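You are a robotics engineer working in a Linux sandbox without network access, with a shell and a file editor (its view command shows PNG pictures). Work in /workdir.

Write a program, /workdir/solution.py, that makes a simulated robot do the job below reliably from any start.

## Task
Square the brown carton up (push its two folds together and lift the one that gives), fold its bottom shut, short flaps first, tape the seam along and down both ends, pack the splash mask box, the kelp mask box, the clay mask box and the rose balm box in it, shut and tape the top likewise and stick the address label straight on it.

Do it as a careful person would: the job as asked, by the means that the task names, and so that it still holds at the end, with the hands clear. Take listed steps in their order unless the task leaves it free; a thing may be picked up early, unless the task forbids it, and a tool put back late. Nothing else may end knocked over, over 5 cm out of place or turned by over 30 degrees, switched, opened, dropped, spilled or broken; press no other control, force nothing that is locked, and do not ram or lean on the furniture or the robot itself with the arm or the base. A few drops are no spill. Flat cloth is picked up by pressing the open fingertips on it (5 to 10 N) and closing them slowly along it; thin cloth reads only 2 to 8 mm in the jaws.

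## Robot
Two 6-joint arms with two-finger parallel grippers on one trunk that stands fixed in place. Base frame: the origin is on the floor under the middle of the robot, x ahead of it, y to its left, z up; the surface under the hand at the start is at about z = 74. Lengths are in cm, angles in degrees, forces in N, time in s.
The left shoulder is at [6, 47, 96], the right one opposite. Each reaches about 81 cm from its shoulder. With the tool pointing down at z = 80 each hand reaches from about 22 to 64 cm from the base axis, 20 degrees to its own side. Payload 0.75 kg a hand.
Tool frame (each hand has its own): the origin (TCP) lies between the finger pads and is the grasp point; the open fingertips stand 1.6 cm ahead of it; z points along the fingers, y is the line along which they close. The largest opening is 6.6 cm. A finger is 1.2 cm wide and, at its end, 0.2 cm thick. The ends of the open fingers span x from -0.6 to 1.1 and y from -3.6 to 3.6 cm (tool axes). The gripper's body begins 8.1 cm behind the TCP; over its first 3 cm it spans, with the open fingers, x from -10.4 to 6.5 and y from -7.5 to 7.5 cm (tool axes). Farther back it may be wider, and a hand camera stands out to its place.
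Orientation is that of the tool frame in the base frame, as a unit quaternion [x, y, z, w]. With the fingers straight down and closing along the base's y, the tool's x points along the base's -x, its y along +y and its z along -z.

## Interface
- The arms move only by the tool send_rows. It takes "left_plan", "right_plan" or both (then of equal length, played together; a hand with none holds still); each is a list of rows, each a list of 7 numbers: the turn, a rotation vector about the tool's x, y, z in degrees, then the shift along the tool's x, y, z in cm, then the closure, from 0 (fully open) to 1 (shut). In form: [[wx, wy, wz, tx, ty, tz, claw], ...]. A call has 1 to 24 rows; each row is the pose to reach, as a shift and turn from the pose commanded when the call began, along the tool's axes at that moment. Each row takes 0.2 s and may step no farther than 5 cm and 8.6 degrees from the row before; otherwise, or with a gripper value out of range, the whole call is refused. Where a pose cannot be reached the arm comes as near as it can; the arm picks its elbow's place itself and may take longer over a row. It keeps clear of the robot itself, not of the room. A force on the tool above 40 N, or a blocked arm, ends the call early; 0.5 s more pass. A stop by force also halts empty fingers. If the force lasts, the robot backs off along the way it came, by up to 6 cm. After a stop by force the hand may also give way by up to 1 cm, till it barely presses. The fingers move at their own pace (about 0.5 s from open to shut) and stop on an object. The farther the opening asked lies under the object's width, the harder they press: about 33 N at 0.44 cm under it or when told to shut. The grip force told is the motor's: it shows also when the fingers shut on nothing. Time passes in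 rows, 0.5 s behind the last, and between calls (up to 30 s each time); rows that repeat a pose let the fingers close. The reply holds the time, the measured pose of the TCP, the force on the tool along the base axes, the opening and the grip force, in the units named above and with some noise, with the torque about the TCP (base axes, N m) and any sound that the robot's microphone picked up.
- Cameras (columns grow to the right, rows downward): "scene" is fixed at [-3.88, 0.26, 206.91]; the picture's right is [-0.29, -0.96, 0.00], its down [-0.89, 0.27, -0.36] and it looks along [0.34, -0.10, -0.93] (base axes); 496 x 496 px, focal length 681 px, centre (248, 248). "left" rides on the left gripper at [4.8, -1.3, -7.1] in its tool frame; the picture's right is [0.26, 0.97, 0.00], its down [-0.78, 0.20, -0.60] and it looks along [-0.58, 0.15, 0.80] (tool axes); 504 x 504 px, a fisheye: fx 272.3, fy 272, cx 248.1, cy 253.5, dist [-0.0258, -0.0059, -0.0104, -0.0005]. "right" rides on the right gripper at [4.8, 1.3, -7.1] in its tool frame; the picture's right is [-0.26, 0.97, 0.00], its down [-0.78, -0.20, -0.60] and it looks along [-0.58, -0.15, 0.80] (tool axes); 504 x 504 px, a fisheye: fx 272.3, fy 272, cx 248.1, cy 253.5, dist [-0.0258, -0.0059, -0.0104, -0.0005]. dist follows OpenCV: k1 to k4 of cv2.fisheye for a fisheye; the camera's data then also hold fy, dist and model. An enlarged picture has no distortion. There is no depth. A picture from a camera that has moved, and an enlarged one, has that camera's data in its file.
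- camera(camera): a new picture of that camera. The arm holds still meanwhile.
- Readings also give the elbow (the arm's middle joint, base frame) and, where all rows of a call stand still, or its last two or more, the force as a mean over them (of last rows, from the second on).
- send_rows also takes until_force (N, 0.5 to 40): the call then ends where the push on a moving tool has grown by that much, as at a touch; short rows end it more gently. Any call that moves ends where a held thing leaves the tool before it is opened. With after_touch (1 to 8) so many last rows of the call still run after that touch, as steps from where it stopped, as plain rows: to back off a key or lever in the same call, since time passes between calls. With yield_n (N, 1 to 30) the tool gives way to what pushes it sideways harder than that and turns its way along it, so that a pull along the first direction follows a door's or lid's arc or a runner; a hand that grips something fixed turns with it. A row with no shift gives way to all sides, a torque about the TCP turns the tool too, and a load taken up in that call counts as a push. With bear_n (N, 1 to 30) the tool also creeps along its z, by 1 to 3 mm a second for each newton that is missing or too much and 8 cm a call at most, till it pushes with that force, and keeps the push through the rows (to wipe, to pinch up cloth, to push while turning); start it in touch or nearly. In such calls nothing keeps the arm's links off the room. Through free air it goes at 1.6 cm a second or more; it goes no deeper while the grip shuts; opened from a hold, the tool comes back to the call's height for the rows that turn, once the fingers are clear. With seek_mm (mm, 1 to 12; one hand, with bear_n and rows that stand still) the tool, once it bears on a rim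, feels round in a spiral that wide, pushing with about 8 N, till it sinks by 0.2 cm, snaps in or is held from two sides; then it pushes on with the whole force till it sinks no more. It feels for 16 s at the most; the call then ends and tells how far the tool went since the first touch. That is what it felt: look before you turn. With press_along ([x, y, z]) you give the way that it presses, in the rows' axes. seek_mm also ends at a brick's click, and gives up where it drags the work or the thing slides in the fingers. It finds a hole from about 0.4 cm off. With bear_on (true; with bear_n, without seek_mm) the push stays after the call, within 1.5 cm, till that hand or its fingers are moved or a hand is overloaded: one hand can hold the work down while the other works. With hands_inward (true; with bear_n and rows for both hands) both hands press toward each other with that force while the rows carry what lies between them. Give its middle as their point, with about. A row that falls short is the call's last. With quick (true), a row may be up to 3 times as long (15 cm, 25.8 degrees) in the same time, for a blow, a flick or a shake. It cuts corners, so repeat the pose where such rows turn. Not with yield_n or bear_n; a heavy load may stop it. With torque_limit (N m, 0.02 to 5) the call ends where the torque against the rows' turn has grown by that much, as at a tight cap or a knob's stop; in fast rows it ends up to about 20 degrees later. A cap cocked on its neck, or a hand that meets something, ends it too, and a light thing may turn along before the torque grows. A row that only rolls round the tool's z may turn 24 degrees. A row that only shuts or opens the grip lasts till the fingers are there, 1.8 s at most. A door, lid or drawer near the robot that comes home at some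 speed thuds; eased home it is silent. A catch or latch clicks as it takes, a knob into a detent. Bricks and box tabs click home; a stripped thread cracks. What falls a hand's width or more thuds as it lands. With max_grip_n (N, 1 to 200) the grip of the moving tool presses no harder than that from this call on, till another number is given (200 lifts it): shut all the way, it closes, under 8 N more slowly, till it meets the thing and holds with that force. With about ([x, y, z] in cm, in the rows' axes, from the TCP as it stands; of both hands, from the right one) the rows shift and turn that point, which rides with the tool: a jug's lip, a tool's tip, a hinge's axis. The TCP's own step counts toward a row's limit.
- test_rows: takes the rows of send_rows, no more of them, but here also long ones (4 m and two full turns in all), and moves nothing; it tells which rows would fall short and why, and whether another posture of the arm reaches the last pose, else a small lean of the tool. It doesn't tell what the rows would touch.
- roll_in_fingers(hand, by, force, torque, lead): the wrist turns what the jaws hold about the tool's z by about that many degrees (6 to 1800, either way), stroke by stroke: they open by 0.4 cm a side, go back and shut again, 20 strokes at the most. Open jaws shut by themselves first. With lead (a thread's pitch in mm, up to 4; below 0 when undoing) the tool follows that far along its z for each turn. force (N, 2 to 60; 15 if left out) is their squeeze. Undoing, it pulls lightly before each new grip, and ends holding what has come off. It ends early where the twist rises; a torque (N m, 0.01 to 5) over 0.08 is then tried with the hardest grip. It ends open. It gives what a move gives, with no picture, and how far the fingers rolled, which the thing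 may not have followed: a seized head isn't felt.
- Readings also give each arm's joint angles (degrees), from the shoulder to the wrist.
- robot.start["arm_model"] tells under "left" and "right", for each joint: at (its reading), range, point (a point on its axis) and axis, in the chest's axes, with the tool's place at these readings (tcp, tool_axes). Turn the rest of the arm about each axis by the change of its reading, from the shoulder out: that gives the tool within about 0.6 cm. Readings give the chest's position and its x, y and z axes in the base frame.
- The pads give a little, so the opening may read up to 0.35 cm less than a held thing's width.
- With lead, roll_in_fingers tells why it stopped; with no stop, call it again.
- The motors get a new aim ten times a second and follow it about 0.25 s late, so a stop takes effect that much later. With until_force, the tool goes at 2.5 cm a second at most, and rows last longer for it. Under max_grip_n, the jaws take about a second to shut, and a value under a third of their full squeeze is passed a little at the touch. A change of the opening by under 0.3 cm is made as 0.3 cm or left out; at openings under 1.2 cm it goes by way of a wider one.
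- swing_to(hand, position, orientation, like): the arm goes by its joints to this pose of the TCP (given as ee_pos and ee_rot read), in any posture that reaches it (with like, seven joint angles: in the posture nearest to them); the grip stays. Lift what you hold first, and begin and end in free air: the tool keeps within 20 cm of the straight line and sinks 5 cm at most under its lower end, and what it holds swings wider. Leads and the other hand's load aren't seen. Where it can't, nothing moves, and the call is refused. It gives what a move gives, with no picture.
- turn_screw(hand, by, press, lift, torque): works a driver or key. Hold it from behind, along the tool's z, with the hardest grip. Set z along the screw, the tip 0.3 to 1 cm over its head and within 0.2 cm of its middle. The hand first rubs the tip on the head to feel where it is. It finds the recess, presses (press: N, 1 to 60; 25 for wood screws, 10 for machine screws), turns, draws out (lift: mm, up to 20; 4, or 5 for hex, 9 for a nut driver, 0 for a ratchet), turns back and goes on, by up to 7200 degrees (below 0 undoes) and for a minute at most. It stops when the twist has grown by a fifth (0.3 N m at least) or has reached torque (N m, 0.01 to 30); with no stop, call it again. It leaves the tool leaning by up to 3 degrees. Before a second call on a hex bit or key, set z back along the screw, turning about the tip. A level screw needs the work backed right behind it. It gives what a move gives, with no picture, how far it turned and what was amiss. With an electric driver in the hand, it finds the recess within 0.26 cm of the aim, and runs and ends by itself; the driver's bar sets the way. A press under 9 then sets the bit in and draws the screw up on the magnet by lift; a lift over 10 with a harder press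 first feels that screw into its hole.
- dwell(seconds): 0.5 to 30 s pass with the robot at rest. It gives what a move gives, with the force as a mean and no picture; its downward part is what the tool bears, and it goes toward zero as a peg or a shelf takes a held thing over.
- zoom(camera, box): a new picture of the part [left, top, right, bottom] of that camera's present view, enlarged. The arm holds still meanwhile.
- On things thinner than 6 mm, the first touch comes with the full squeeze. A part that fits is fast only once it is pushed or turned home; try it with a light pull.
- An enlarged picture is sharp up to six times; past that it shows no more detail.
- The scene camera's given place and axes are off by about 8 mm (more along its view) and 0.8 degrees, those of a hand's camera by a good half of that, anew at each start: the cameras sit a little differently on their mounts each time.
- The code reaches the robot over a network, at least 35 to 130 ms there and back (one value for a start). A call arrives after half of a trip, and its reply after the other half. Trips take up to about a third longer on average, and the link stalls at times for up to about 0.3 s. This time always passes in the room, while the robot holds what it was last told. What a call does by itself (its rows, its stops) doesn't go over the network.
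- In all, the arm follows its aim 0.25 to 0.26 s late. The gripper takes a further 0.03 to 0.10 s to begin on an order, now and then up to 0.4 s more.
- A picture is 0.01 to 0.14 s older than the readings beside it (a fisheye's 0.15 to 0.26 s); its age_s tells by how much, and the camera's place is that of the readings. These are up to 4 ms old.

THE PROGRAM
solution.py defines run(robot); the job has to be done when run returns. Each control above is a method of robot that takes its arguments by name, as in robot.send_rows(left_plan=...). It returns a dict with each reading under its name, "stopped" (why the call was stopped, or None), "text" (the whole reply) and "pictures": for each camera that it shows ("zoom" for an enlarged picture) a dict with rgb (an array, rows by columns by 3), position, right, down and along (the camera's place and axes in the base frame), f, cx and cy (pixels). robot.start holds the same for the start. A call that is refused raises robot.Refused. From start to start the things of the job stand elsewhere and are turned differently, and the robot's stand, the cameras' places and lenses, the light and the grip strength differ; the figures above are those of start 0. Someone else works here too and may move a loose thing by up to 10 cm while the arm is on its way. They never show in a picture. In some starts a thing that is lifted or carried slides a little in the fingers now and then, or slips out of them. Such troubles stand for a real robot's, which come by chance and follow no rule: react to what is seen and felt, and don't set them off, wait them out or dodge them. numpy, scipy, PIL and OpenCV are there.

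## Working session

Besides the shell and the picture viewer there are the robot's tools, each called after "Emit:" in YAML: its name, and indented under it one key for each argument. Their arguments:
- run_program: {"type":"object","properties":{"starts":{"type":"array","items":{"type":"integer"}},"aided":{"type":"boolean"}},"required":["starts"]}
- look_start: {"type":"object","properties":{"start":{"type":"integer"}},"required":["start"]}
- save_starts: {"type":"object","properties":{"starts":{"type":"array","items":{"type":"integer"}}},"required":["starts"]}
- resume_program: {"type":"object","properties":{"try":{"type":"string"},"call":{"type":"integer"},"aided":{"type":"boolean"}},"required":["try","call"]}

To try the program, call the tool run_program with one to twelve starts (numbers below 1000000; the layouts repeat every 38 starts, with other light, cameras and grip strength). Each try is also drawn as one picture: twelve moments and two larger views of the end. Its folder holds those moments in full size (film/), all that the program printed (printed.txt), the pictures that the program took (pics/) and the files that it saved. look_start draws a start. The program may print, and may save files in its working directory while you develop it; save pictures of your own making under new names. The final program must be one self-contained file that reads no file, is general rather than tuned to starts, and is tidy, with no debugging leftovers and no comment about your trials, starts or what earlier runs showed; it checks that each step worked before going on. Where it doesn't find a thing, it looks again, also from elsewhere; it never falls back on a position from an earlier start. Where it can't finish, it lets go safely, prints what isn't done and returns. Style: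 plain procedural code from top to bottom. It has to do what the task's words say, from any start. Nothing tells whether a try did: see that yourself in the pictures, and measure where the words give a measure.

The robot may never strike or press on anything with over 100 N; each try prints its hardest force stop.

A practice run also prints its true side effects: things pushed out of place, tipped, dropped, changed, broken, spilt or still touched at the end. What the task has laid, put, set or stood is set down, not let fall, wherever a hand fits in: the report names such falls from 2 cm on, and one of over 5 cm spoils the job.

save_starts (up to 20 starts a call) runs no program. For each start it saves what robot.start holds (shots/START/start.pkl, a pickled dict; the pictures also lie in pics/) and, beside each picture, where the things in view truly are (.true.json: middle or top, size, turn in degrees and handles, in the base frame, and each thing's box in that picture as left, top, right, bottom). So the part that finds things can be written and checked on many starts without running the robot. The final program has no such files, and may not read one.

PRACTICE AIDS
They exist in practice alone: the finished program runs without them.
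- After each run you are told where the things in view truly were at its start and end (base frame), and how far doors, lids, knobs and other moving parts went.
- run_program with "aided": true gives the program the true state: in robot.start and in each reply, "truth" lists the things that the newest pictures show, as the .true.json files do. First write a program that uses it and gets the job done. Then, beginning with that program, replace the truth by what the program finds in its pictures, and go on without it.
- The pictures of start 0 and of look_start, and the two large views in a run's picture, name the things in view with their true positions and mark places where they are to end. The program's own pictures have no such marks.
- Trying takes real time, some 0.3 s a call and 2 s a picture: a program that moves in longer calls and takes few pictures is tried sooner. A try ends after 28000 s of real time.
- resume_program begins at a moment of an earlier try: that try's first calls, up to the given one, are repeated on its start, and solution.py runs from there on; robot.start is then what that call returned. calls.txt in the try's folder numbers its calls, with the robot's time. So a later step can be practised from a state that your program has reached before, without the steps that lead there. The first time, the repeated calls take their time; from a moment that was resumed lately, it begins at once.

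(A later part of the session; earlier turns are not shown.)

Emit:
resume_program:
  try: "056_start24"
  call: 269
  aided: true

```text
start 24: the program ran to its end; ended at 542 s after 54 calls; force stops 0; side effects: order carton back bottom is still touched; order carton front bottom is still touched; order gun is still touched; picture: runs/062_start24/film.png
truly, at the start (base frame, cm): brown carton middle [46.2, -3.3, 74.2], turned -90.0 degrees; splash mask box middle [47.6, 17.2, 76.3], turned 78.0 degrees; brown carton inside top [41.2, -3.3, 81.8], turned -90.0 degrees; kelp mask box middle [65.0, 14.0, 75.8], turned 129.0 degrees; clay mask box middle [46.6, 33.3, 76.3], turned -170.0 degrees; rose balm box middle [32.3, 23.3, 75.6], turned 86.0 degrees; address label middle [57.7, 27.8, 81.5], turned -90.0 degrees; brown carton front bottom flap middle [36.8, -3.3, 74.2], turned to 0.0 degrees (shut 90.0, open 0.0); brown carton back bottom flap middle [36.8, -18.2, 75.1], turned to 0.0 degrees (shut 90.0, open 0.0); brown carton left bottom flap middle [37.2, 0.3, 74.8], turned to 0.0 degrees (shut 90.0, open 0.0); brown carton back wall middle [46.2, -18.2, 75.1], turned to 178.0 degrees (shut 90.0, open 0.0); brown carton left wall middle [46.2, 0.3, 74.8], turned to 2.0 degrees (shut 90.0, open 0.0); label feeder middle [60.3, 27.7, 77.7], turned -90.0 degrees; small pink bowl middle [38.2, 51.7, 75.8], turned -90.0 degrees; brown carton front top flap middle [55.6, -3.3, 74.2], turned to 0.0 degrees (shut 90.0, open 0.0); brown carton left top flap middle [55.2, 0.3, 74.8], turned to 0.0 degrees (shut 90.0, open 0.0)
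truly, at the end (base frame, cm): brown carton middle [37.2, -15.1, 87.1], turned -31.0 degrees; splash mask box middle [40.8, 29.9, 76.3], turned 90.0 degrees; brown carton inside top [41.1, -8.5, 92.1], turned -31.0 degrees; kelp mask box middle [65.0, 14.0, 75.8], turned 129.0 degrees; clay mask box middle [47.7, 33.6, 76.3], turned -163.0 degrees; rose balm box middle [32.3, 23.3, 75.6], turned 86.0 degrees; address label middle [57.7, 27.8, 81.5], turned -90.0 degrees; brown carton left bottom flap middle [34.9, -4.9, 92.3], turned to 90.0 degrees (shut 90.0, open 0.0); brown carton front bottom flap middle [39.1, -11.8, 92.7], turned to 90.3 degrees (shut 90.0, open 0.0); red tape gun middle [47.4, -12.6, 108.7], turned -33.0 degrees; brown carton back bottom flap middle [43.5, -5.4, 92.7], turned to 90.3 degrees (shut 90.0, open 0.0); brown carton left wall middle [31.7, -2.8, 87.1], turned to 88.2 degrees (shut 90.0, open 0.0); brown carton back wall middle [45.4, -2.1, 87.1], turned to 91.8 degrees (shut 90.0, open 0.0); brown carton right bottom flap middle [47.7, -12.3, 92.3], turned to 90.0 degrees (shut 90.0, open 0.0); brown carton left top flap middle [31.7, -2.8, 78.1], turned to -0.0 degrees (shut 90.0, open 0.0); brown carton right wall middle [50.9, -14.3, 87.1], turned to 88.2 degrees (shut 90.0, open 0.0)
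truly, parts that move: brown carton front bottom flap turns from 90 (shut) to 0 (open) degrees: 0 at the start, 0 to 90.3 on the way, 90.3 at the end; brown carton back bottom flap turns from 90 (shut) to 0 (open) degrees: 0 at the start, 0 to 90.3 on the way, 90.3 at the end; brown carton left bottom flap turns from 90 (shut) to 0 (open) degrees: 0 at the start, 0 to 90 on the way, 90 at the end; brown carton back wall turns from 90 (shut) to 0 (open) degrees: 178 at the start, 91.8 to 178 on the way, 91.8 at the end; brown carton left wall turns from 90 (shut) to 0 (open) degrees: 2 at the start, 2 to 88.2 on the way, 88.2 at the end; brown carton front top flap turns from 90 (shut) to 0 (open) degrees: 0 at the start, 0 to 0 on the way, 0 at the end; brown carton left top flap turns from 90 (shut) to 0 (open) degrees: 0 at the start, 0 to 0 on the way, -0 at the end; brown carton right bottom flap turns from 90 (shut) to 0 (open) degrees: 90 at the start, 90 to 90 on the way, 90 at the end
fit 492.9 roller [ 53.44 -15.55  88.4 ] err [-0.3   0.11 -0.02] grip [-0.33 -0.05  0.01] rot [0.2 0.  0.5] axis [-0.51 -0.86 -0.  ]
f2 roller [-12.65  -0.13  -5.27] lean -11.1 skew [-1.6  0.1  0.3] axis -2.3 -0.1 F [ 5.  -0.6 -4.2] e [-0.14  0.22 -0.15]
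rolled roller [-12.5    0.18  -3.27] lean -11.1 skew [0.7 0.  0.1] axis -0.2 -0.1 F [-2.7 -2.8 -6.4] e [-0.27  0.24  0.47]
f4 roller [-12.53  -0.04  -5.81] lean -10.8 skew [-0.6 -0.2  0.7] axis -1.2 0.7 F [ 5.4 -1.  -4.2] e [-0.23  0.44 -0.58]
rolled roller [-12.62   0.    -3.82] lean -10.0 skew [-0.2 -0.2  1.4] axis -1.2 0.3 F [-1.8 -3.4 -5.9] e [-0.37  0.52  0.02]
f6 roller [-12.6   -0.05  -5.79] lean -9.5 skew [-2.4 -0.3  1.8] axis -3.8 0.1 F [ 6.5 -1.2 -3.3] e [-0.48  0.79 -0.42]
  ! 530.0 {'heard': 'rip'}
rolled roller [-12.64   0.33  -3.9 ] lean -8.7 skew [ 0.9 -0.1  2.7] axis -1.0 0.2 F [-1.8 -3.8 -6.6] e [-0.6   0.94  0.13]
up roller [-12.7    0.01  -1.49] lean -8.7 skew [-1.3 -0.3  3. ] axis -2.8 0.3 F [-3.4 -3.  -6.6] e [-0.57  0.86  0.06]
over roller [-13.12  -0.39   1.15] lean -10.5 skew [-0.5 -0.5  1.5] axis -0.5 0.4 F [-3.9 -1.1 -6.3] e [-0.11  0.04  0.09]
on roller [-10.06   0.14   1.2 ] lean 0.9 skew [-0.4 -0.6  0.6] axis -0.6 0.4 F [4.3 2.2 0.2] e [-0.2   0.38  0.04]
  ! 537.9 {'heard': 'snap, rip'}
on roller [-9.36 -0.03  1.12] lean 6.0 skew [ 0.3 -0.8  0.2] axis 0.7 -0.0 F [4.9 1.  4.2] e [-0.12 -0.03  0.7 ]
  ! 539.2 {'heard': 'rip'}
s-7 roller [-7.83 -0.14  1.18] lean 6.7 skew [-0.9 -0.8  0.1] axis -0.3 -0.1 F [2.8 1.6 6.4] e [-0.04 -0.21  0.86]
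  ! 540.6 {'heard': 'rip'}
s-5 roller [-6.12 -0.3   1.15] lean 7.2 skew [-2.  -0.9  0.4] axis -1.5 0.1 F [2.8 0.1 8.1] e [ 0.02 -0.31  0.88]
  ! 542.0 {'heard': 'rip'}
s-3 roller [-4.14 -0.3   1.13] lean 7.4 skew [-0.1 -1.2  0.8] axis 0.1 0.2 F [2.5 0.6 9.8] e [-0.07 -0.26  0.87]
SAVED state 542.0
```

```bash
cd /workdir; ls runs | tail -5; ls runs/062_start24 runs/062_start24/pics | tail -30; cat dev/lib.py
```

```text
058_start24
059_start24
060_start24
061_start24
062_start24
340_scene.json
340_scene.png
342_scene.json
342_scene.png
351_scene.json
351_scene.png
353_scene.json
353_scene.png
362_scene.json
362_scene.png
364_scene.json
364_scene.png
366_scene.json
366_scene.png
368_scene.json
368_scene.png
370_scene.json
370_scene.png
372_scene.json
372_scene.png
374_scene.json
374_scene.png
376_scene.json
376_scene.png
378_scene.json
378_scene.png
379_left.json
379_left.png
380_zoom.json
380_zoom.png
import time
import numpy as np
import cv2
from scipy.spatial.transform import Rotation as Rot
np.set_printoptions(precision=2,suppress=True,linewidth=170)
SIDE={'left':1,'right':-1}
LIM=np.array([[-175,175],[-104,70],[2,178],[-175,175],[-105,126],[-175,175]],float)
X,Y,Z=np.eye(3)
def V(*a): return np.array(a,float)
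def unit(v): v=np.asarray(v,float); return v/np.linalg.norm(v)
def rot(axis,deg): return Rot.from_rotvec(unit(axis)*np.radians(deg)).as_matrix()
def rv(M): return np.degrees(Rot.from_matrix(M).as_rotvec())
def from_rv(v): return Rot.from_rotvec(np.radians(v)).as_matrix()
def frame(z,y=None,x=None):
    z=unit(z)
    if y is not None:
        y=np.asarray(y,float); y=unit(y-z*(y@z)); return np.c_[np.cross(y,z),y,z]
    x=np.asarray(x,float); x=unit(x-z*(x@z)); return np.c_[x,np.cross(z,x),z]
DOWN=frame(-Z,y=Y)
def down(yaw=0): return rot(Z,yaw)@DOWN
def fk(hand,q):
    s=-SIDE[hand]
    R1=rot(Z,s*q[0]);R2=R1@rot(Y,q[1]);e=V(6,47*SIDE[hand],96)+R2@V(5.95,0,30)
    R3=R2@rot(Y,q[2]);w=e+R3@V(0,0,30)
    T=R3@rot(Z,s*q[3])@rot(Y,q[4])@rot(Z,s*q[5])
    return w+T@V(0,0,20),T,e,w
def ik(hand,p,T):
    s=-SIDE[hand];w=np.asarray(p)-20*T[:,2]-V(6,47*SIDE[hand],96)
    a=np.hypot(5.95,30);b=30.;d=np.linalg.norm(w)
    if d>a+b or d<3: return []
    off=np.degrees(np.arctan2(5.95,30))
    el=np.degrees(np.arccos((d*d-a*a-b*b)/(2*a*b)))
    q2=np.degrees(np.arctan2(np.hypot(w[0],w[1]),w[2]))-np.degrees(np.arccos((a*a+d*d-b*b)/(2*a*d)))-off
    q3=el+off;q1=s*np.degrees(np.arctan2(w[1],w[0]))
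    M=(rot(Z,s*q1)@rot(Y,q2+q3)).T@T
    out=[]
    for f in (1,-1):
        q5=f*np.degrees(np.arccos(np.clip(M[2,2],-1,1)))
        q4=s*np.degrees(np.arctan2(f*M[1,2],f*M[0,2]));q6=s*np.degrees(np.arctan2(f*M[2,1],-f*M[2,0]))
        out.append(V(q1,q2,q3,q4,q5,q6))
    return out
def margin(q): return min((q-LIM[:,0]).min(),(LIM[:,1]-q).min())
class G: pass
g=G()
def take(r):
    g.r=r
    odd={k:v for k,v in r.items() if k not in ('text','pictures','truth','t') and v is not None and not any(w in k for w in ('ee_','force','torque','width','joint','elbow','chest','still press','stops so far','stopped in'))}
    if odd: print('  !',r['t'],str(odd)[:150])
    return r
def pos(h): return np.array(g.r[h+'_ee_pos'],float)
def ori(h): return Rot.from_quat(g.r[h+'_ee_rot']).as_matrix()
def joints(h): return np.delete(np.array(g.r[h+'_joint angles'],float),2)
def force(h): return np.array(g.r[h+'_contact_force'],float)
def width(h): return g.r[h+'_width']
FRIC=V(.33,.68,.52,.25,.25,.35)
def near_ik(h,p,T,q0):
    s=ik(h,p,T)
    return min(s,key=lambda q:np.abs(q-q0).sum()) if s else None
def init(robot,claw=None):
    g.robot=robot;g.r=robot.start;g.truth=None
    if 'left_ee_pos' not in g.r: take(robot.dwell(seconds=.5))
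    g.cmd={h:(pos(h),ori(h)) for h in SIDE};g.des=dict(g.cmd)
    g.lead={h:np.zeros(6) for h in SIDE};g.push={h:np.zeros(3) for h in SIDE}
    g.claw=claw or {h:(0. if width(h)>6.4 else 1.) for h in SIDE}
def status(h,tag=''):
    p,T=g.des[h]
    print(f"{tag} t{g.r['t']} {h[0]} p{pos(h)} e{pos(h)-p} r{rv(ori(h)@T.T).round(1)} F{force(h)} w{width(h)} g{g.r[h+'_finger_force']} q{joints(h).round(0)}",(g.r['stopped'] or '')[:20])
def interp(a,b,n):
    d=rv(b[1]@a[1].T)
    return [(a[0]+(b[0]-a[0])*k/n,from_rv(d*k/n)@a[1]) for k in range(1,n+1)]
def steps(a,b,step,turn):
    return max(1,int(np.ceil(max(np.linalg.norm(b[0]-a[0])/step,np.linalg.norm(rv(b[1]@a[1].T))/turn)-1e-6)))
STIFF=V(1.05,4,3.3,.5,1.2,.3)*1.35
def sag(h,q,F):
    if not np.any(F): return 0
    T=fk(h,q)[1];return jac(h,q).T@np.r_[F,np.cross(T[:,2]*.016,F)]/STIFF
def with_lead(h,path,comp,F):
    q=near_ik(h,*g.des[h],joints(h));q=joints(h) if q is None else q
    lead=g.lead[h];out=[]
    for (p,T),f in zip(path,F):
        qn=near_ik(h,p,T,q)
        if qn is None: print('UNREACHABLE',h,p);out.append(((p,T),lead));continue
        if comp: lead=np.clip(lead+3*(qn-q),-FRIC,FRIC)
        q=qn;out.append((fk(h,q+lead+sag(h,q,f))[:2],lead))
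    return out
def send(paths,claws=None,comp=True,push=None,**kw):
    n=max(len(v) for v in paths.values());rows={}
    for h,path in paths.items():
        path=path+[path[-1]]*(n-len(path))
        cl=(claws or {}).get(h,g.claw[h])
        cl=list(cl)+[cl[-1]]*(n-len(cl)) if hasattr(cl,'__len__') else [cl]*n
        F=np.asarray((push or {}).get(h,g.push[h]),float)
        if F.ndim==1: F=[g.push[h]+(F-g.push[h])*(k+1)/n for k in range(n)]
        g.push[h]=F[-1]
        rows[h]=[(d,c,l,k) for d,(c,l),k in zip(path,with_lead(h,path,comp,F),cl)]
    prev={h:(g.des[h],g.cmd[h],g.lead[h],g.claw[h]) for h in paths};full={h:[] for h in paths}
    for i in range(n):
        m=max(steps(prev[h][1],rows[h][i][1],4.9,8.5) for h in paths)
        for h in paths:
            r=rows[h][i]
            full[h]+=[(d,c,r[2],r[3]) for d,c in zip(interp(prev[h][0],r[0],m),interp(prev[h][1],r[1],m))];prev[h]=r
    n=len(full[h])
    for i in range(0,n,24):
        plans={}
        for h in paths:
            p0,T0=g.cmd[h]
            plans[h+'_plan']=[[*map(float,rv(T0.T@T)),*map(float,T0.T@(p-p0)),float(c)] for _,(p,T),_,c in full[h][i:i+24]]
        take(g.robot.send_rows(**plans,**kw))
        for h in paths:
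            part=full[h][i:i+24];start=g.cmd[h]
            g.des[h],g.cmd[h],g.lead[h],g.claw[h]=part[-1]
            if g.r['stopped']:
                fine=[c for a,b in zip([start]+[r[1] for r in part],[r[1] for r in part]) for c in [a]+interp(a,b,10)]
                g.cmd[h]=min(fine,key=lambda c:np.linalg.norm(c[0]-pos(h))+.1*np.linalg.norm(rv(c[1]@ori(h).T)))
                if np.linalg.norm(g.cmd[h][0]-pos(h))>1.5 or 'now the measured' in g.r['stopped']: g.cmd[h]=(pos(h),ori(h))
                g.des[h]=(pos(h),min((r[0] for r in part),key=lambda c:np.linalg.norm(rv(c[1]@ori(h).T)))[1]);g.lead[h]=np.zeros(6)
        if g.r['stopped']:
            for h in SIDE:
                g.push[h]=np.zeros(3)
                if h not in paths and np.linalg.norm(g.cmd[h][0]-pos(h))>1.2: g.cmd[h]=g.des[h]=(pos(h),ori(h))
            return False
    return True
def route(h,wps,step=4.,turn=7.):
    a=g.des[h];path=[]
    for p,T in wps:
        b=(a[0] if p is None else np.asarray(p,float),a[1] if T is None else T)
        path+=interp(a,b,steps(a,b,step,turn));a=b
    return path
def move(h,p=None,T=None,claw=None,step=4.,turn=7.,hold=0,**kw):
    path=route(h,[(p,T)],step,turn)
    return send({h:path+[path[-1]]*hold},None if claw is None else {h:claw},**kw)
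def shift(h,d,**kw): return move(h,g.des[h][0]+np.asarray(d,float),**kw)
def grip(h,c,**kw): return send({h:[g.des[h]]},{h:c},**kw)
def sync(h):
    q=near_ik(h,pos(h),ori(h),joints(h))
    g.cmd[h]=(pos(h),ori(h)) if q is None else fk(h,q+g.lead[h]+sag(h,q,g.push[h]))[:2]
    return q
def settle(*hands,tol=.15,tries=3):
    for _ in range(tries):
        todo={}
        for h in hands:
            p,T=g.des[h]
            if np.linalg.norm(pos(h)-p)<tol and np.linalg.norm(rv(ori(h)@T.T))<.8: continue
            q=near_ik(h,p,T,joints(h));qm=sync(h)
            if q is None or qm is None: continue
            g.lead[h]=np.where(np.abs(q-qm)>.08,FRIC*np.sign(q-qm),g.lead[h]);todo[h]=[g.des[h]]
        if not todo: return
        send(todo)
def here(h):
    sync(h);g.des[h]=(pos(h),g.des[h][1])
def goto(h,p,T=None,tol=.15,tries=3,**kw):
    ok=move(h,p,T,**kw)
    if ok: settle(h,tol=tol,tries=tries)
    return ok
def swing(h,p,T,like=None):
    kw={} if like is None else {'like':[float(v) for v in np.insert(like,2,0)]}
    take(g.robot.swing_to(hand=h,position=[float(v) for v in p],orientation=[float(v) for v in Rot.from_matrix(T).as_quat()],**kw))
    g.cmd[h]=g.des[h]=(np.asarray(p,float),T);g.lead[h]=np.zeros(6)
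def pic(cam):
    r=g.robot.camera(camera=cam);g.truth=r.get('truth')
    return r['pictures'][cam]
def zoom(cam,box):
    r=g.robot.zoom(camera=cam,box=[int(round(v)) for v in box]);g.truth=r.get('truth')
    return r['pictures']['zoom']
def camR(c): return np.c_[c['right'],c['down'],c['along']]
def project(c,P):
    q=(np.asarray(P,float)-c['position'])@camR(c)
    if c.get('model')=='fisheye':
        r=np.hypot(q[...,0],q[...,1])+1e-9;t=np.arctan2(r,q[...,2]);k=c['dist']
        s=t*(1+k[0]*t**2+k[1]*t**4+k[2]*t**6+k[3]*t**8)/r
        return np.stack([c['cx']+c['f']*s*q[...,0],c['cy']+c['fy']*s*q[...,1]],-1)
    return np.stack([c['cx']+c['f']*q[...,0]/q[...,2],c['cy']+c.get('fy',c['f'])*q[...,1]/q[...,2]],-1)
def rays(c,uv):
    uv=np.asarray(uv,float);x=(uv[...,0]-c['cx'])/c['f'];y=(uv[...,1]-c['cy'])/c.get('fy',c['f'])
    if c.get('model')=='fisheye':
        d=np.hypot(x,y)+1e-9;t=d.copy();k=c['dist']
        for _ in range(12): t=np.minimum(d/(1+k[0]*t**2+k[1]*t**4+k[2]*t**6+k[3]*t**8),1.4)
        q=np.stack([x/d*np.sin(t),y/d*np.sin(t),np.cos(t)],-1)
    else:
        q=np.stack([x,y,np.ones_like(x)],-1);q/=np.linalg.norm(q,axis=-1,keepdims=True)
    return q@camR(c).T
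def onplane(c,uv,z):
    d=rays(c,uv);return c['position']+d*((z-c['position'][2])/d[...,2])[...,None]
def zoom_at(c,cam,P,half):
    u=project(c,P);s=half*c['f']/np.linalg.norm(np.asarray(P)-c['position']);n=c['rgb'].shape[0]
    s=min(s,n/2-1);u=np.clip(u,s,n-s)
    return zoom(cam,[u[0]-s,u[1]-s,u[0]+s,u[1]+s])
def things(tr=None):
    tr=tr or g.truth or g.r.get('truth') or []
    return {t['name']:t for t in tr}
def cam_pose(h,eye,target,up):
    """tool pose that puts the hand camera at eye looking at target"""
    s=SIDE[h];C=np.c_[unit([.26*s,.97,0]),unit([-.78,.2*s,-.6]),unit([-.58,.15*s,.8])]
    a=unit(np.asarray(target,float)-eye);d=unit(-np.asarray(up,float)+a*(a@up))
    U,_,Vt=np.linalg.svd(np.c_[np.cross(d,a),d,a]@C.T);T=U@Vt
    return np.asarray(eye)-T@V(4.8,-1.3*s,-7.1),T
def both(wl,wr,step=4.,turn=7.,claws=None,hold=0,**kw):
    a={h:g.des[h] for h in SIDE};paths={h:[] for h in SIDE}
    for l,r in zip(wl,wr):
        b={h:(a[h][0] if w[0] is None else np.asarray(w[0],float),a[h][1] if w[1] is None else w[1]) for h,w in (('left',l),('right',r))}
        n=max(steps(a[h],b[h],step,turn) for h in SIDE)
        for h in SIDE: paths[h]+=interp(a[h],b[h],n)
        a=b
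    for h in SIDE: paths[h]+=[paths[h][-1]]*hold
    return send(paths,claws,**kw)
def tell(tag='',cam='scene'):
    c=pic(cam);t=things();o=[]
    for n,v in t.items():
        if n=='brown carton': o.append(f"C{v['centre']}y{v['yaw']}t{v['tilt']}")
        elif 'now' in v: o.append(''.join(w[0] for w in n.split()[2:])+f"={v['now']:.1f}")
        elif n=='red tape gun': o.append(f"G{v['centre']}y{v['yaw']}t{v['tilt']}")
    print(tag,g.r['t'],' '.join(sorted(o)).replace(', ',','))
    return c
def save(name='state'):
    import pickle
    pickle.dump({k:v for k,v in g.__dict__.items() if k not in ('robot','r','truth')},open(name+'.pkl','wb'));print('SAVED',name,g.r['t'])
def load(robot,path):
    import pickle
    g.__dict__.update(pickle.load(open(path,'rb')));g.robot=robot;g.r=robot.start;g.truth=None
    if 'left_ee_pos' not in g.r: take(robot.dwell(seconds=.5))
def jpath(h,q0,q1,step=4.,turn=8.):
    n=2
    while True:
        path=[fk(h,q0+(q1-q0)*k/n)[:2] for k in range(n+1)]
        if all(steps(a,b,step,turn)==1 for a,b in zip(path,path[1:])): return path[1:]
        n+=1
def azel(az,pitch): return V(np.cos(np.radians(az))*np.cos(np.radians(pitch)),np.sin(np.radians(az))*np.cos(np.radians(pitch)),-np.sin(np.radians(pitch)))
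def best(h,p,Ts):
    """of several equivalent orientations the one nearest in joint space"""
    o=[(np.abs(q-joints(h)).sum()+(1e4 if margin(q)<3 else 0)+(300 if abs(q[4])<15 else 0),i,q) for i,T in enumerate(Ts) for q in ik(h,p,T)]
    _,i,q=min(o,key=lambda a:a[0]);return Ts[i],q
FLIP=rot(Z,180)
def jmove(h,p,T,claw=None):
    q=best(h,p,[T])[1];q0=near_ik(h,*g.des[h],joints(h))
    if q[4]*q0[4]>0 and min(abs(q[4]),abs(q0[4]))>12: send({h:jpath(h,q0,q)},None if claw is None else {h:claw})
    else:
        if claw is not None: grip(h,claw)
        swing(h,p,T,q)
def touch(h,d,f=6,step=.4):
    ok=shift(h,d,step=step,until_force=f);return not ok
def test(h,poses):
    p0,T0=g.cmd[h]
    return g.robot.test_rows(**{h+'_plan':[[*map(float,rv(T0.T@T)),*map(float,T0.T@(p-p0)),0.] for p,T in poses]})
def carton0(s):
    import json,glob
    for f in glob.glob(f'/workdir/shots/{s}/pics/000_*.true.json'):
        for t in json.load(open(f))['things']:
            if t['name']=='brown carton': return V(*t['centre'][:2],74),t['yaw']
def cframe(c,yaw):
    u=azel(yaw,0);v=np.cross(Z,u)
    return lambda a,b,h=0:c+a*u+b*v+h*Z
def bear(h,d,f,path=None,n=4,**kw):
    T=g.cmd[h][1]
    ok=send({h:path or [g.des[h]]*n},bear_n=f,press_along=[float(v) for v in T.T@unit(d)],**kw)
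    return ok
PARK={'left':(V(30,28,104),down(0)),'right':(V(30,-34,104),down(0))}
def park():
    both([(V(*pos('left')[:2],max(104,pos('left')[2])),None),PARK['left']],[(V(*pos('right')[:2],max(104,pos('right')[2])),None),PARK['right']])
def jac(h,q):
    p,T=fk(h,q)[:2];J=np.zeros((6,6))
    for i in range(6):
        d=q.copy();d[i]+=.01;p2,T2=fk(h,d)[:2]
        J[:3,i]=(p2-p)/100/np.radians(.01);J[3:,i]=rv(T2@T.T)/.01
    return J
def thing0(s,name):
    import json,glob
    for f in glob.glob(f'/workdir/shots/{s}/pics/000_*.true.json'):
        for t in json.load(open(f))['things']:
            if t['name']==name: return t
def carry(h,c,yaw,c2,yaw2,z=76.6):
    T=best(h,V(*c[:2],z),[down(yaw),down(yaw+180)])[0]
    move(h,V(*c[:2],90),T,claw=0);goto(h,V(*c[:2],82));move(h,V(*c[:2],z));grip(h,1);move(h,V(*c[:2],86))
    move(h,V(*c2[:2],86),rot(Z,yaw2-yaw)@T);move(h,V(*c2[:2],z+.1),step=2);grip(h,0);move(h,V(*c2[:2],90))
def gun_frame(t):
    from scipy.optimize import least_squares
    d=V(*t['handles'][0])-V(*t['centre']);best_=None
    def res(w):
        M=from_rv(w);A=M[:,0];y=azel(t['yaw'],0)
        return np.r_[(M@V(-9.34,-1.7,0)-d)/.05,(np.degrees(np.arccos(np.clip(M[2,2],-1,1)))-t['tilt'])/.3,(A[0]*y[1]-A[1]*y[0])/(.005*np.hypot(*A[:2])+.002)]
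    r=least_squares(res,rv(ori('right')@g.K.T))
    return V(*t['centre']),from_rv(r.x)
def gun(tag=''):
    for cam in ('scene','right'):
        pic(cam);t=things().get('red tape gun')
        if t:
            c,M=gun_frame(t);T=ori('right');M0=T@g.K.T
            print(tag,g.r['t'],'roller',c+M@RP,'err',M0.T@(c+M@RP-pos('right'))-(RP-g.GP),'grip',M0.T@(c+M@g.GP-pos('right')),'rot',rv(M0.T@M).round(1),'axis',M[:,2]);return c,M
RP=V(14.15,-5.1,0)
def gframe(d,lean):
    r=np.radians(lean);A=-Z*np.cos(r)-d*np.sin(r);B=-d*np.cos(r)+Z*np.sin(r);return np.c_[A,B,np.cross(A,B)]
def gpose(roller,d,lean):
    M=gframe(d,lean);return roller+M@(g.GP-RP),M@g.K
def turn_about(pose,point,axis,deg):
    M=rot(axis,deg);return point+M@(pose[0]-point),M@pose[1]
def gun_fit(tag=''):
    c,M=gun(tag);T=ori('right');M0=T@g.K.T;w=rv(M0.T@M);w[0]=0
    M=M0@from_rv(w);g.K=M.T@T;g.GP=M.T@(pos('right')-c)
def carton(tag='',cams=('scene',),quiet=False):
    """true middle of the carton and its axes u (length), v (to the top), n (front to back wall)"""
    t={}
    for cam in cams: pic(cam);t.update(things())
    th=None
    for n,s in (('left wall',1),('right wall',1),('back wall',-1)):
        if 'brown carton '+n in t: a=t['brown carton '+n]['now'];th=a if s>0 else 180-a
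    r=np.radians(90 if th is None else th);c,s=np.cos(r),np.sin(r)
    W={'front':V(0,0,0),'back':V(14.9*c,0,14.9*s+.37),'left':V(-11+7.45*c-.185*s,0,.185+7.45*s+.185*c),'right':V(11+7.45*c+.185*s,0,.185+7.45*s-.185*c)}
    A=[];B=[];ang={}
    for n,v in t.items():
        w=n.split()
        if n=='brown carton': A.append(W['front']);B.append(v['centre'])
        elif n.startswith('brown carton') and w[-1]=='wall': A.append(W[w[2]]);B.append(v['centre'])
        elif n.startswith('brown carton') and w[-1]=='flap':
            A.append(W[w[2]]+Y*(5.55 if w[2] in ('front','back') else 5.2)*(1 if w[3]=='top' else -1));B.append(v['pivot']);ang[w[3][0]+w[2][0].replace('b','k')]=round(v['now'])
    if len(A)<3: print(tag,'carton not seen',ang);return None
    A=np.array(A);B=np.array(B);U,S,Vt=np.linalg.svd((B-B.mean(0)).T@(A-A.mean(0)));M=U@np.diag([1,1,np.linalg.det(U@Vt)])@Vt
    mid=B.mean(0)+M@(W['back']/2-A.mean(0))
    if not quiet: print(tag,g.r['t'],'mid',mid.round(1),'u',M[:,0].round(2),'v',M[:,1].round(2),'th',th,' '.join(f'{k}={v}' for k,v in sorted(ang.items())),'' if S[1]>5 else 'POOR')
    g.ang=ang;return mid,M
def compliance(h):
    J=jac(h,joints(h))[:3];return 100*J@np.diag(np.radians(1/STIFF))@J.T
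def correct(h,fmax,gain=.8,P=np.eye(3)):
    F=g.push[h]+gain*P@np.linalg.solve(compliance(h)+.08*np.eye(3),P@(g.des[h][0]-pos(h)))
    return F*min(1,fmax/(np.linalg.norm(F)+1e-9))
def servo(wps,fmax,step=1.,turn=5.,gain=.8,**kw):
    """wps: list of {hand:(p,T)}; the push that each arm needs is learnt from its lag"""
    for w in wps:
        if not send({h:route(h,[w[h]],step,turn) for h in w},push={h:correct(h,fmax,gain) for h in w},**kw): return False
    return True
def relax(*hands):
    send({h:[g.des[h]]*2 for h in hands},push={h:np.zeros(3) for h in hands})
```

```bash
cd /workdir; python3 - <<'E'
s=open('solution.py').read(); l=open('dev/lib.py').read()
print(s[len(l):])
E
cat runs/062_start24/printed.txt | tail -60
```

```text
def where(tag):
    for cam in ('scene','right','left'):
        pic(cam);t=things().get('red tape gun')
        if t: break
    c,M=gun_frame(t);r=c+M@RP-g.top;M0=ori('right')@g.K.T
    print(tag,'roller',V(r@g.d,r@np.cross(g.d,Z),r[2]),'lean',-np.degrees(np.arctan2(-M[2,1],-M[2,0])).round(1),'skew',rv(M0.T@M).round(1),'axis',(M[:,2]@g.d*57).round(1),(M[2,2]*57).round(1),'F',force('right'),'e',pos('right')-g.des['right'][0])
def run(robot):
    load(robot,'/workdir/runs/056_start24/state.pkl')
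    h='right';top,d=g.top,g.d;n=np.cross(d,Z)
    P=lambda s,z,lean=0:gpose(top+d*s+Z*z,d,lean)
    move(h,push={h:Z*4});lean=-12
    goto(h,*P(-14,-5,lean),step=2);gun_fit('fit');goto(h,*P(-13.5,-5,lean),step=1)
    for f in (2,4,6,8):
        move(h,*P(-12.5,-5,lean),step=.5)
        move(h,push={h:Z*4+d*f},hold=2);take(robot.dwell(seconds=4));where(f'f{f}')
        move(h,*P(-12.5,-3.5,lean),step=.5);r=g.r.get('heard');where('rolled')
        if r: break
        move(h,*P(-13.5,-3.5,lean),push={h:Z*4});goto(h,*P(-13.5,-5,lean))
    move(h,*P(-12.5,-1,lean),step=.5,push={h:Z*4+d*2});where('up')
    move(h,*P(-12.8,1.5,lean),step=.7,push={h:Z*4});where('over')
    move(h,*P(-10,1.6,0),step=.7);where('on');move(h,*P(-9,1,5),step=.7,push={h:Z*1});where('on')
    for s in (-7,-5,-3): servo([{h:P(s,.9,5)}],8,step=.7);where(f's{s}')
    c=pic('left');zoom_at(c,'left',top-d*7,7)
    save()

fit 492.9 roller [ 53.44 -15.55  88.4 ] err [-0.3   0.11 -0.02] grip [-0.33 -0.05  0.01] rot [0.2 0.  0.5] axis [-0.51 -0.86 -0.  ]
f2 roller [-12.65  -0.13  -5.27] lean -11.1 skew [-1.6  0.1  0.3] axis -2.3 -0.1 F [ 5.  -0.6 -4.2] e [-0.14  0.22 -0.15]
rolled roller [-12.5    0.18  -3.27] lean -11.1 skew [0.7 0.  0.1] axis -0.2 -0.1 F [-2.7 -2.8 -6.4] e [-0.27  0.24  0.47]
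f4 roller [-12.53  -0.04  -5.81] lean -10.8 skew [-0.6 -0.2  0.7] axis -1.2 0.7 F [ 5.4 -1.  -4.2] e [-0.23  0.44 -0.58]
rolled roller [-12.62   0.    -3.82] lean -10.0 skew [-0.2 -0.2  1.4] axis -1.2 0.3 F [-1.8 -3.4 -5.9] e [-0.37  0.52  0.02]
f6 roller [-12.6   -0.05  -5.79] lean -9.5 skew [-2.4 -0.3  1.8] axis -3.8 0.1 F [ 6.5 -1.2 -3.3] e [-0.48  0.79 -0.42]
  ! 530.0 {'heard': 'rip'}
rolled roller [-12.64   0.33  -3.9 ] lean -8.7 skew [ 0.9 -0.1  2.7] axis -1.0 0.2 F [-1.8 -3.8 -6.6] e [-0.6   0.94  0.13]
up roller [-12.7    0.01  -1.49] lean -8.7 skew [-1.3 -0.3  3. ] axis -2.8 0.3 F [-3.4 -3.  -6.6] e [-0.57  0.86  0.06]
over roller [-13.12  -0.39   1.15] lean -10.5 skew [-0.5 -0.5  1.5] axis -0.5 0.4 F [-3.9 -1.1 -6.3] e [-0.11  0.04  0.09]
on roller [-10.06   0.14   1.2 ] lean 0.9 skew [-0.4 -0.6  0.6] axis -0.6 0.4 F [4.3 2.2 0.2] e [-0.2   0.38  0.04]
  ! 537.9 {'heard': 'snap, rip'}
on roller [-9.36 -0.03  1.12] lean 6.0 skew [ 0.3 -0.8  0.2] axis 0.7 -0.0 F [4.9 1.  4.2] e [-0.12 -0.03  0.7 ]
  ! 539.2 {'heard': 'rip'}
s-7 roller [-7.83 -0.14  1.18] lean 6.7 skew [-0.9 -0.8  0.1] axis -0.3 -0.1 F [2.8 1.6 6.4] e [-0.04 -0.21  0.86]
  ! 540.6 {'heard': 'rip'}
s-5 roller [-6.12 -0.3   1.15] lean 7.2 skew [-2.  -0.9  0.4] axis -1.5 0.1 F [2.8 0.1 8.1] e [ 0.02 -0.31  0.88]
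  ! 542.0 {'heard': 'rip'}
s-3 roller [-4.14 -0.3   1.13] lean 7.4 skew [-0.1 -1.2  0.8] axis 0.1 0.2 F [2.5 0.6 9.8] e [-0.07 -0.26  0.87]
SAVED state 542.0
```

View /workdir/runs/062_start24/pics/380_zoom.png

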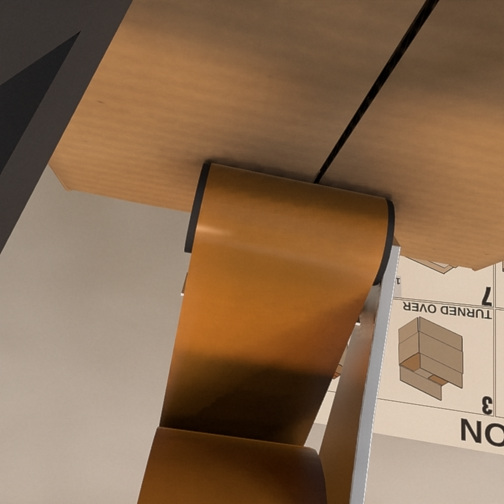

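```bash
cd /workdir; ls runs/062_start24 runs/062_start24/film; tail -3 runs/062_start24/calls.txt; cat dev/mk.sh dev/last.sh dev/mont.py dev/io2.py
```

```text
runs/062_start24:
calls.txt
film
film.png
pics
printed.txt
solution.py
state.pkl

runs/062_start24/film:
00_488s.png
01_493s.png
02_505s.png
03_516s.png
04_517s.png
05_530s.png
06_532s.png
07_536s.png
08_538s.png
09_539s.png
10_542s.png
11_542s.png
321 542.1 s camera
322 542.2 s camera
323 542.4 s zoom
#!/bin/bash
# usage: mk.sh < experiment
cd /workdir; cat dev/lib.py - > solution.py; python3 -m py_compile solution.py
#!/bin/bash
# montage of the last N pictures of the newest run
cd /workdir; r=${3:-$(ls -d runs/* | sort | tail -1)}
ls $r/pics/*.png | tail -n $1 | xargs python3 dev/mont.py view/a.png ${2:-3}; echo $r; tail -1 $r/calls.txt
import sys
from PIL import Image,ImageDraw
out=sys.argv[1]; cols=int(sys.argv[2]); fs=sys.argv[3:]
ims=[Image.open(f).convert('RGB') for f in fs]
w=max(i.width for i in ims);h=max(i.height for i in ims)
W=Image.new('RGB',(w*cols,h*((len(ims)+cols-1)//cols)))
for k,(i,f) in enumerate(zip(ims,fs)):
    d=ImageDraw.Draw(i); d.rectangle([0,0,110,14],fill=(0,0,0)); d.text((3,2),f.split('/')[-1],fill=(255,255,0))
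    W.paste(i,((k%cols)*w,(k//cols)*h))
W.save(out); print(W.size)
import json,sys,numpy as np,cv2
sys.path.insert(0,'/workdir/dev')
from lib import *
def loadpic(path):
    d=json.load(open(path.replace('.png','.json')))
    c={k:(np.array(v,float) if isinstance(v,list) else v) for k,v in d.items()}
    c['rgb']=cv2.imread(path)[...,::-1].copy();return c
def ortho(c,O,A,B,ra,rb,s=20):
    """image with A up and B to the left"""
    a=np.arange(ra[1],ra[0],-1/s);b=np.arange(rb[1],rb[0],-1/s)
    P=O+a[:,None,None]*A+b[None,:,None]*B;u=project(c,P).astype(np.float32)
    im=cv2.remap(c['rgb'],u[...,0]-.5,u[...,1]-.5,cv2.INTER_CUBIC)
    im=np.ascontiguousarray(im)
    for k in range(int(np.ceil(ra[0])),int(ra[1])+1):
        y=int((ra[1]-k)*s);cv2.line(im,(0,y),(8 if k%5 else im.shape[1],y),(255,255,0),1)
        if k%5==0: cv2.putText(im,str(k),(10,y-2),0,.4,(255,255,0))
    for k in range(int(np.ceil(rb[0])),int(rb[1])+1):
        x=int((rb[1]-k)*s);cv2.line(im,(x,0),(x,8 if k%5 else im.shape[0]),(255,255,0),1)
        if k%5==0: cv2.putText(im,str(k),(x+2,20),0,.4,(255,255,0))
    return im
def show(ims,path='/workdir/view/a.png'):
    h=max(i.shape[0] for i in ims)
    cv2.imwrite(path,np.hstack([np.pad(i,((0,h-i.shape[0]),(0,4),(0,0))) for i in ims])[...,::-1])
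```

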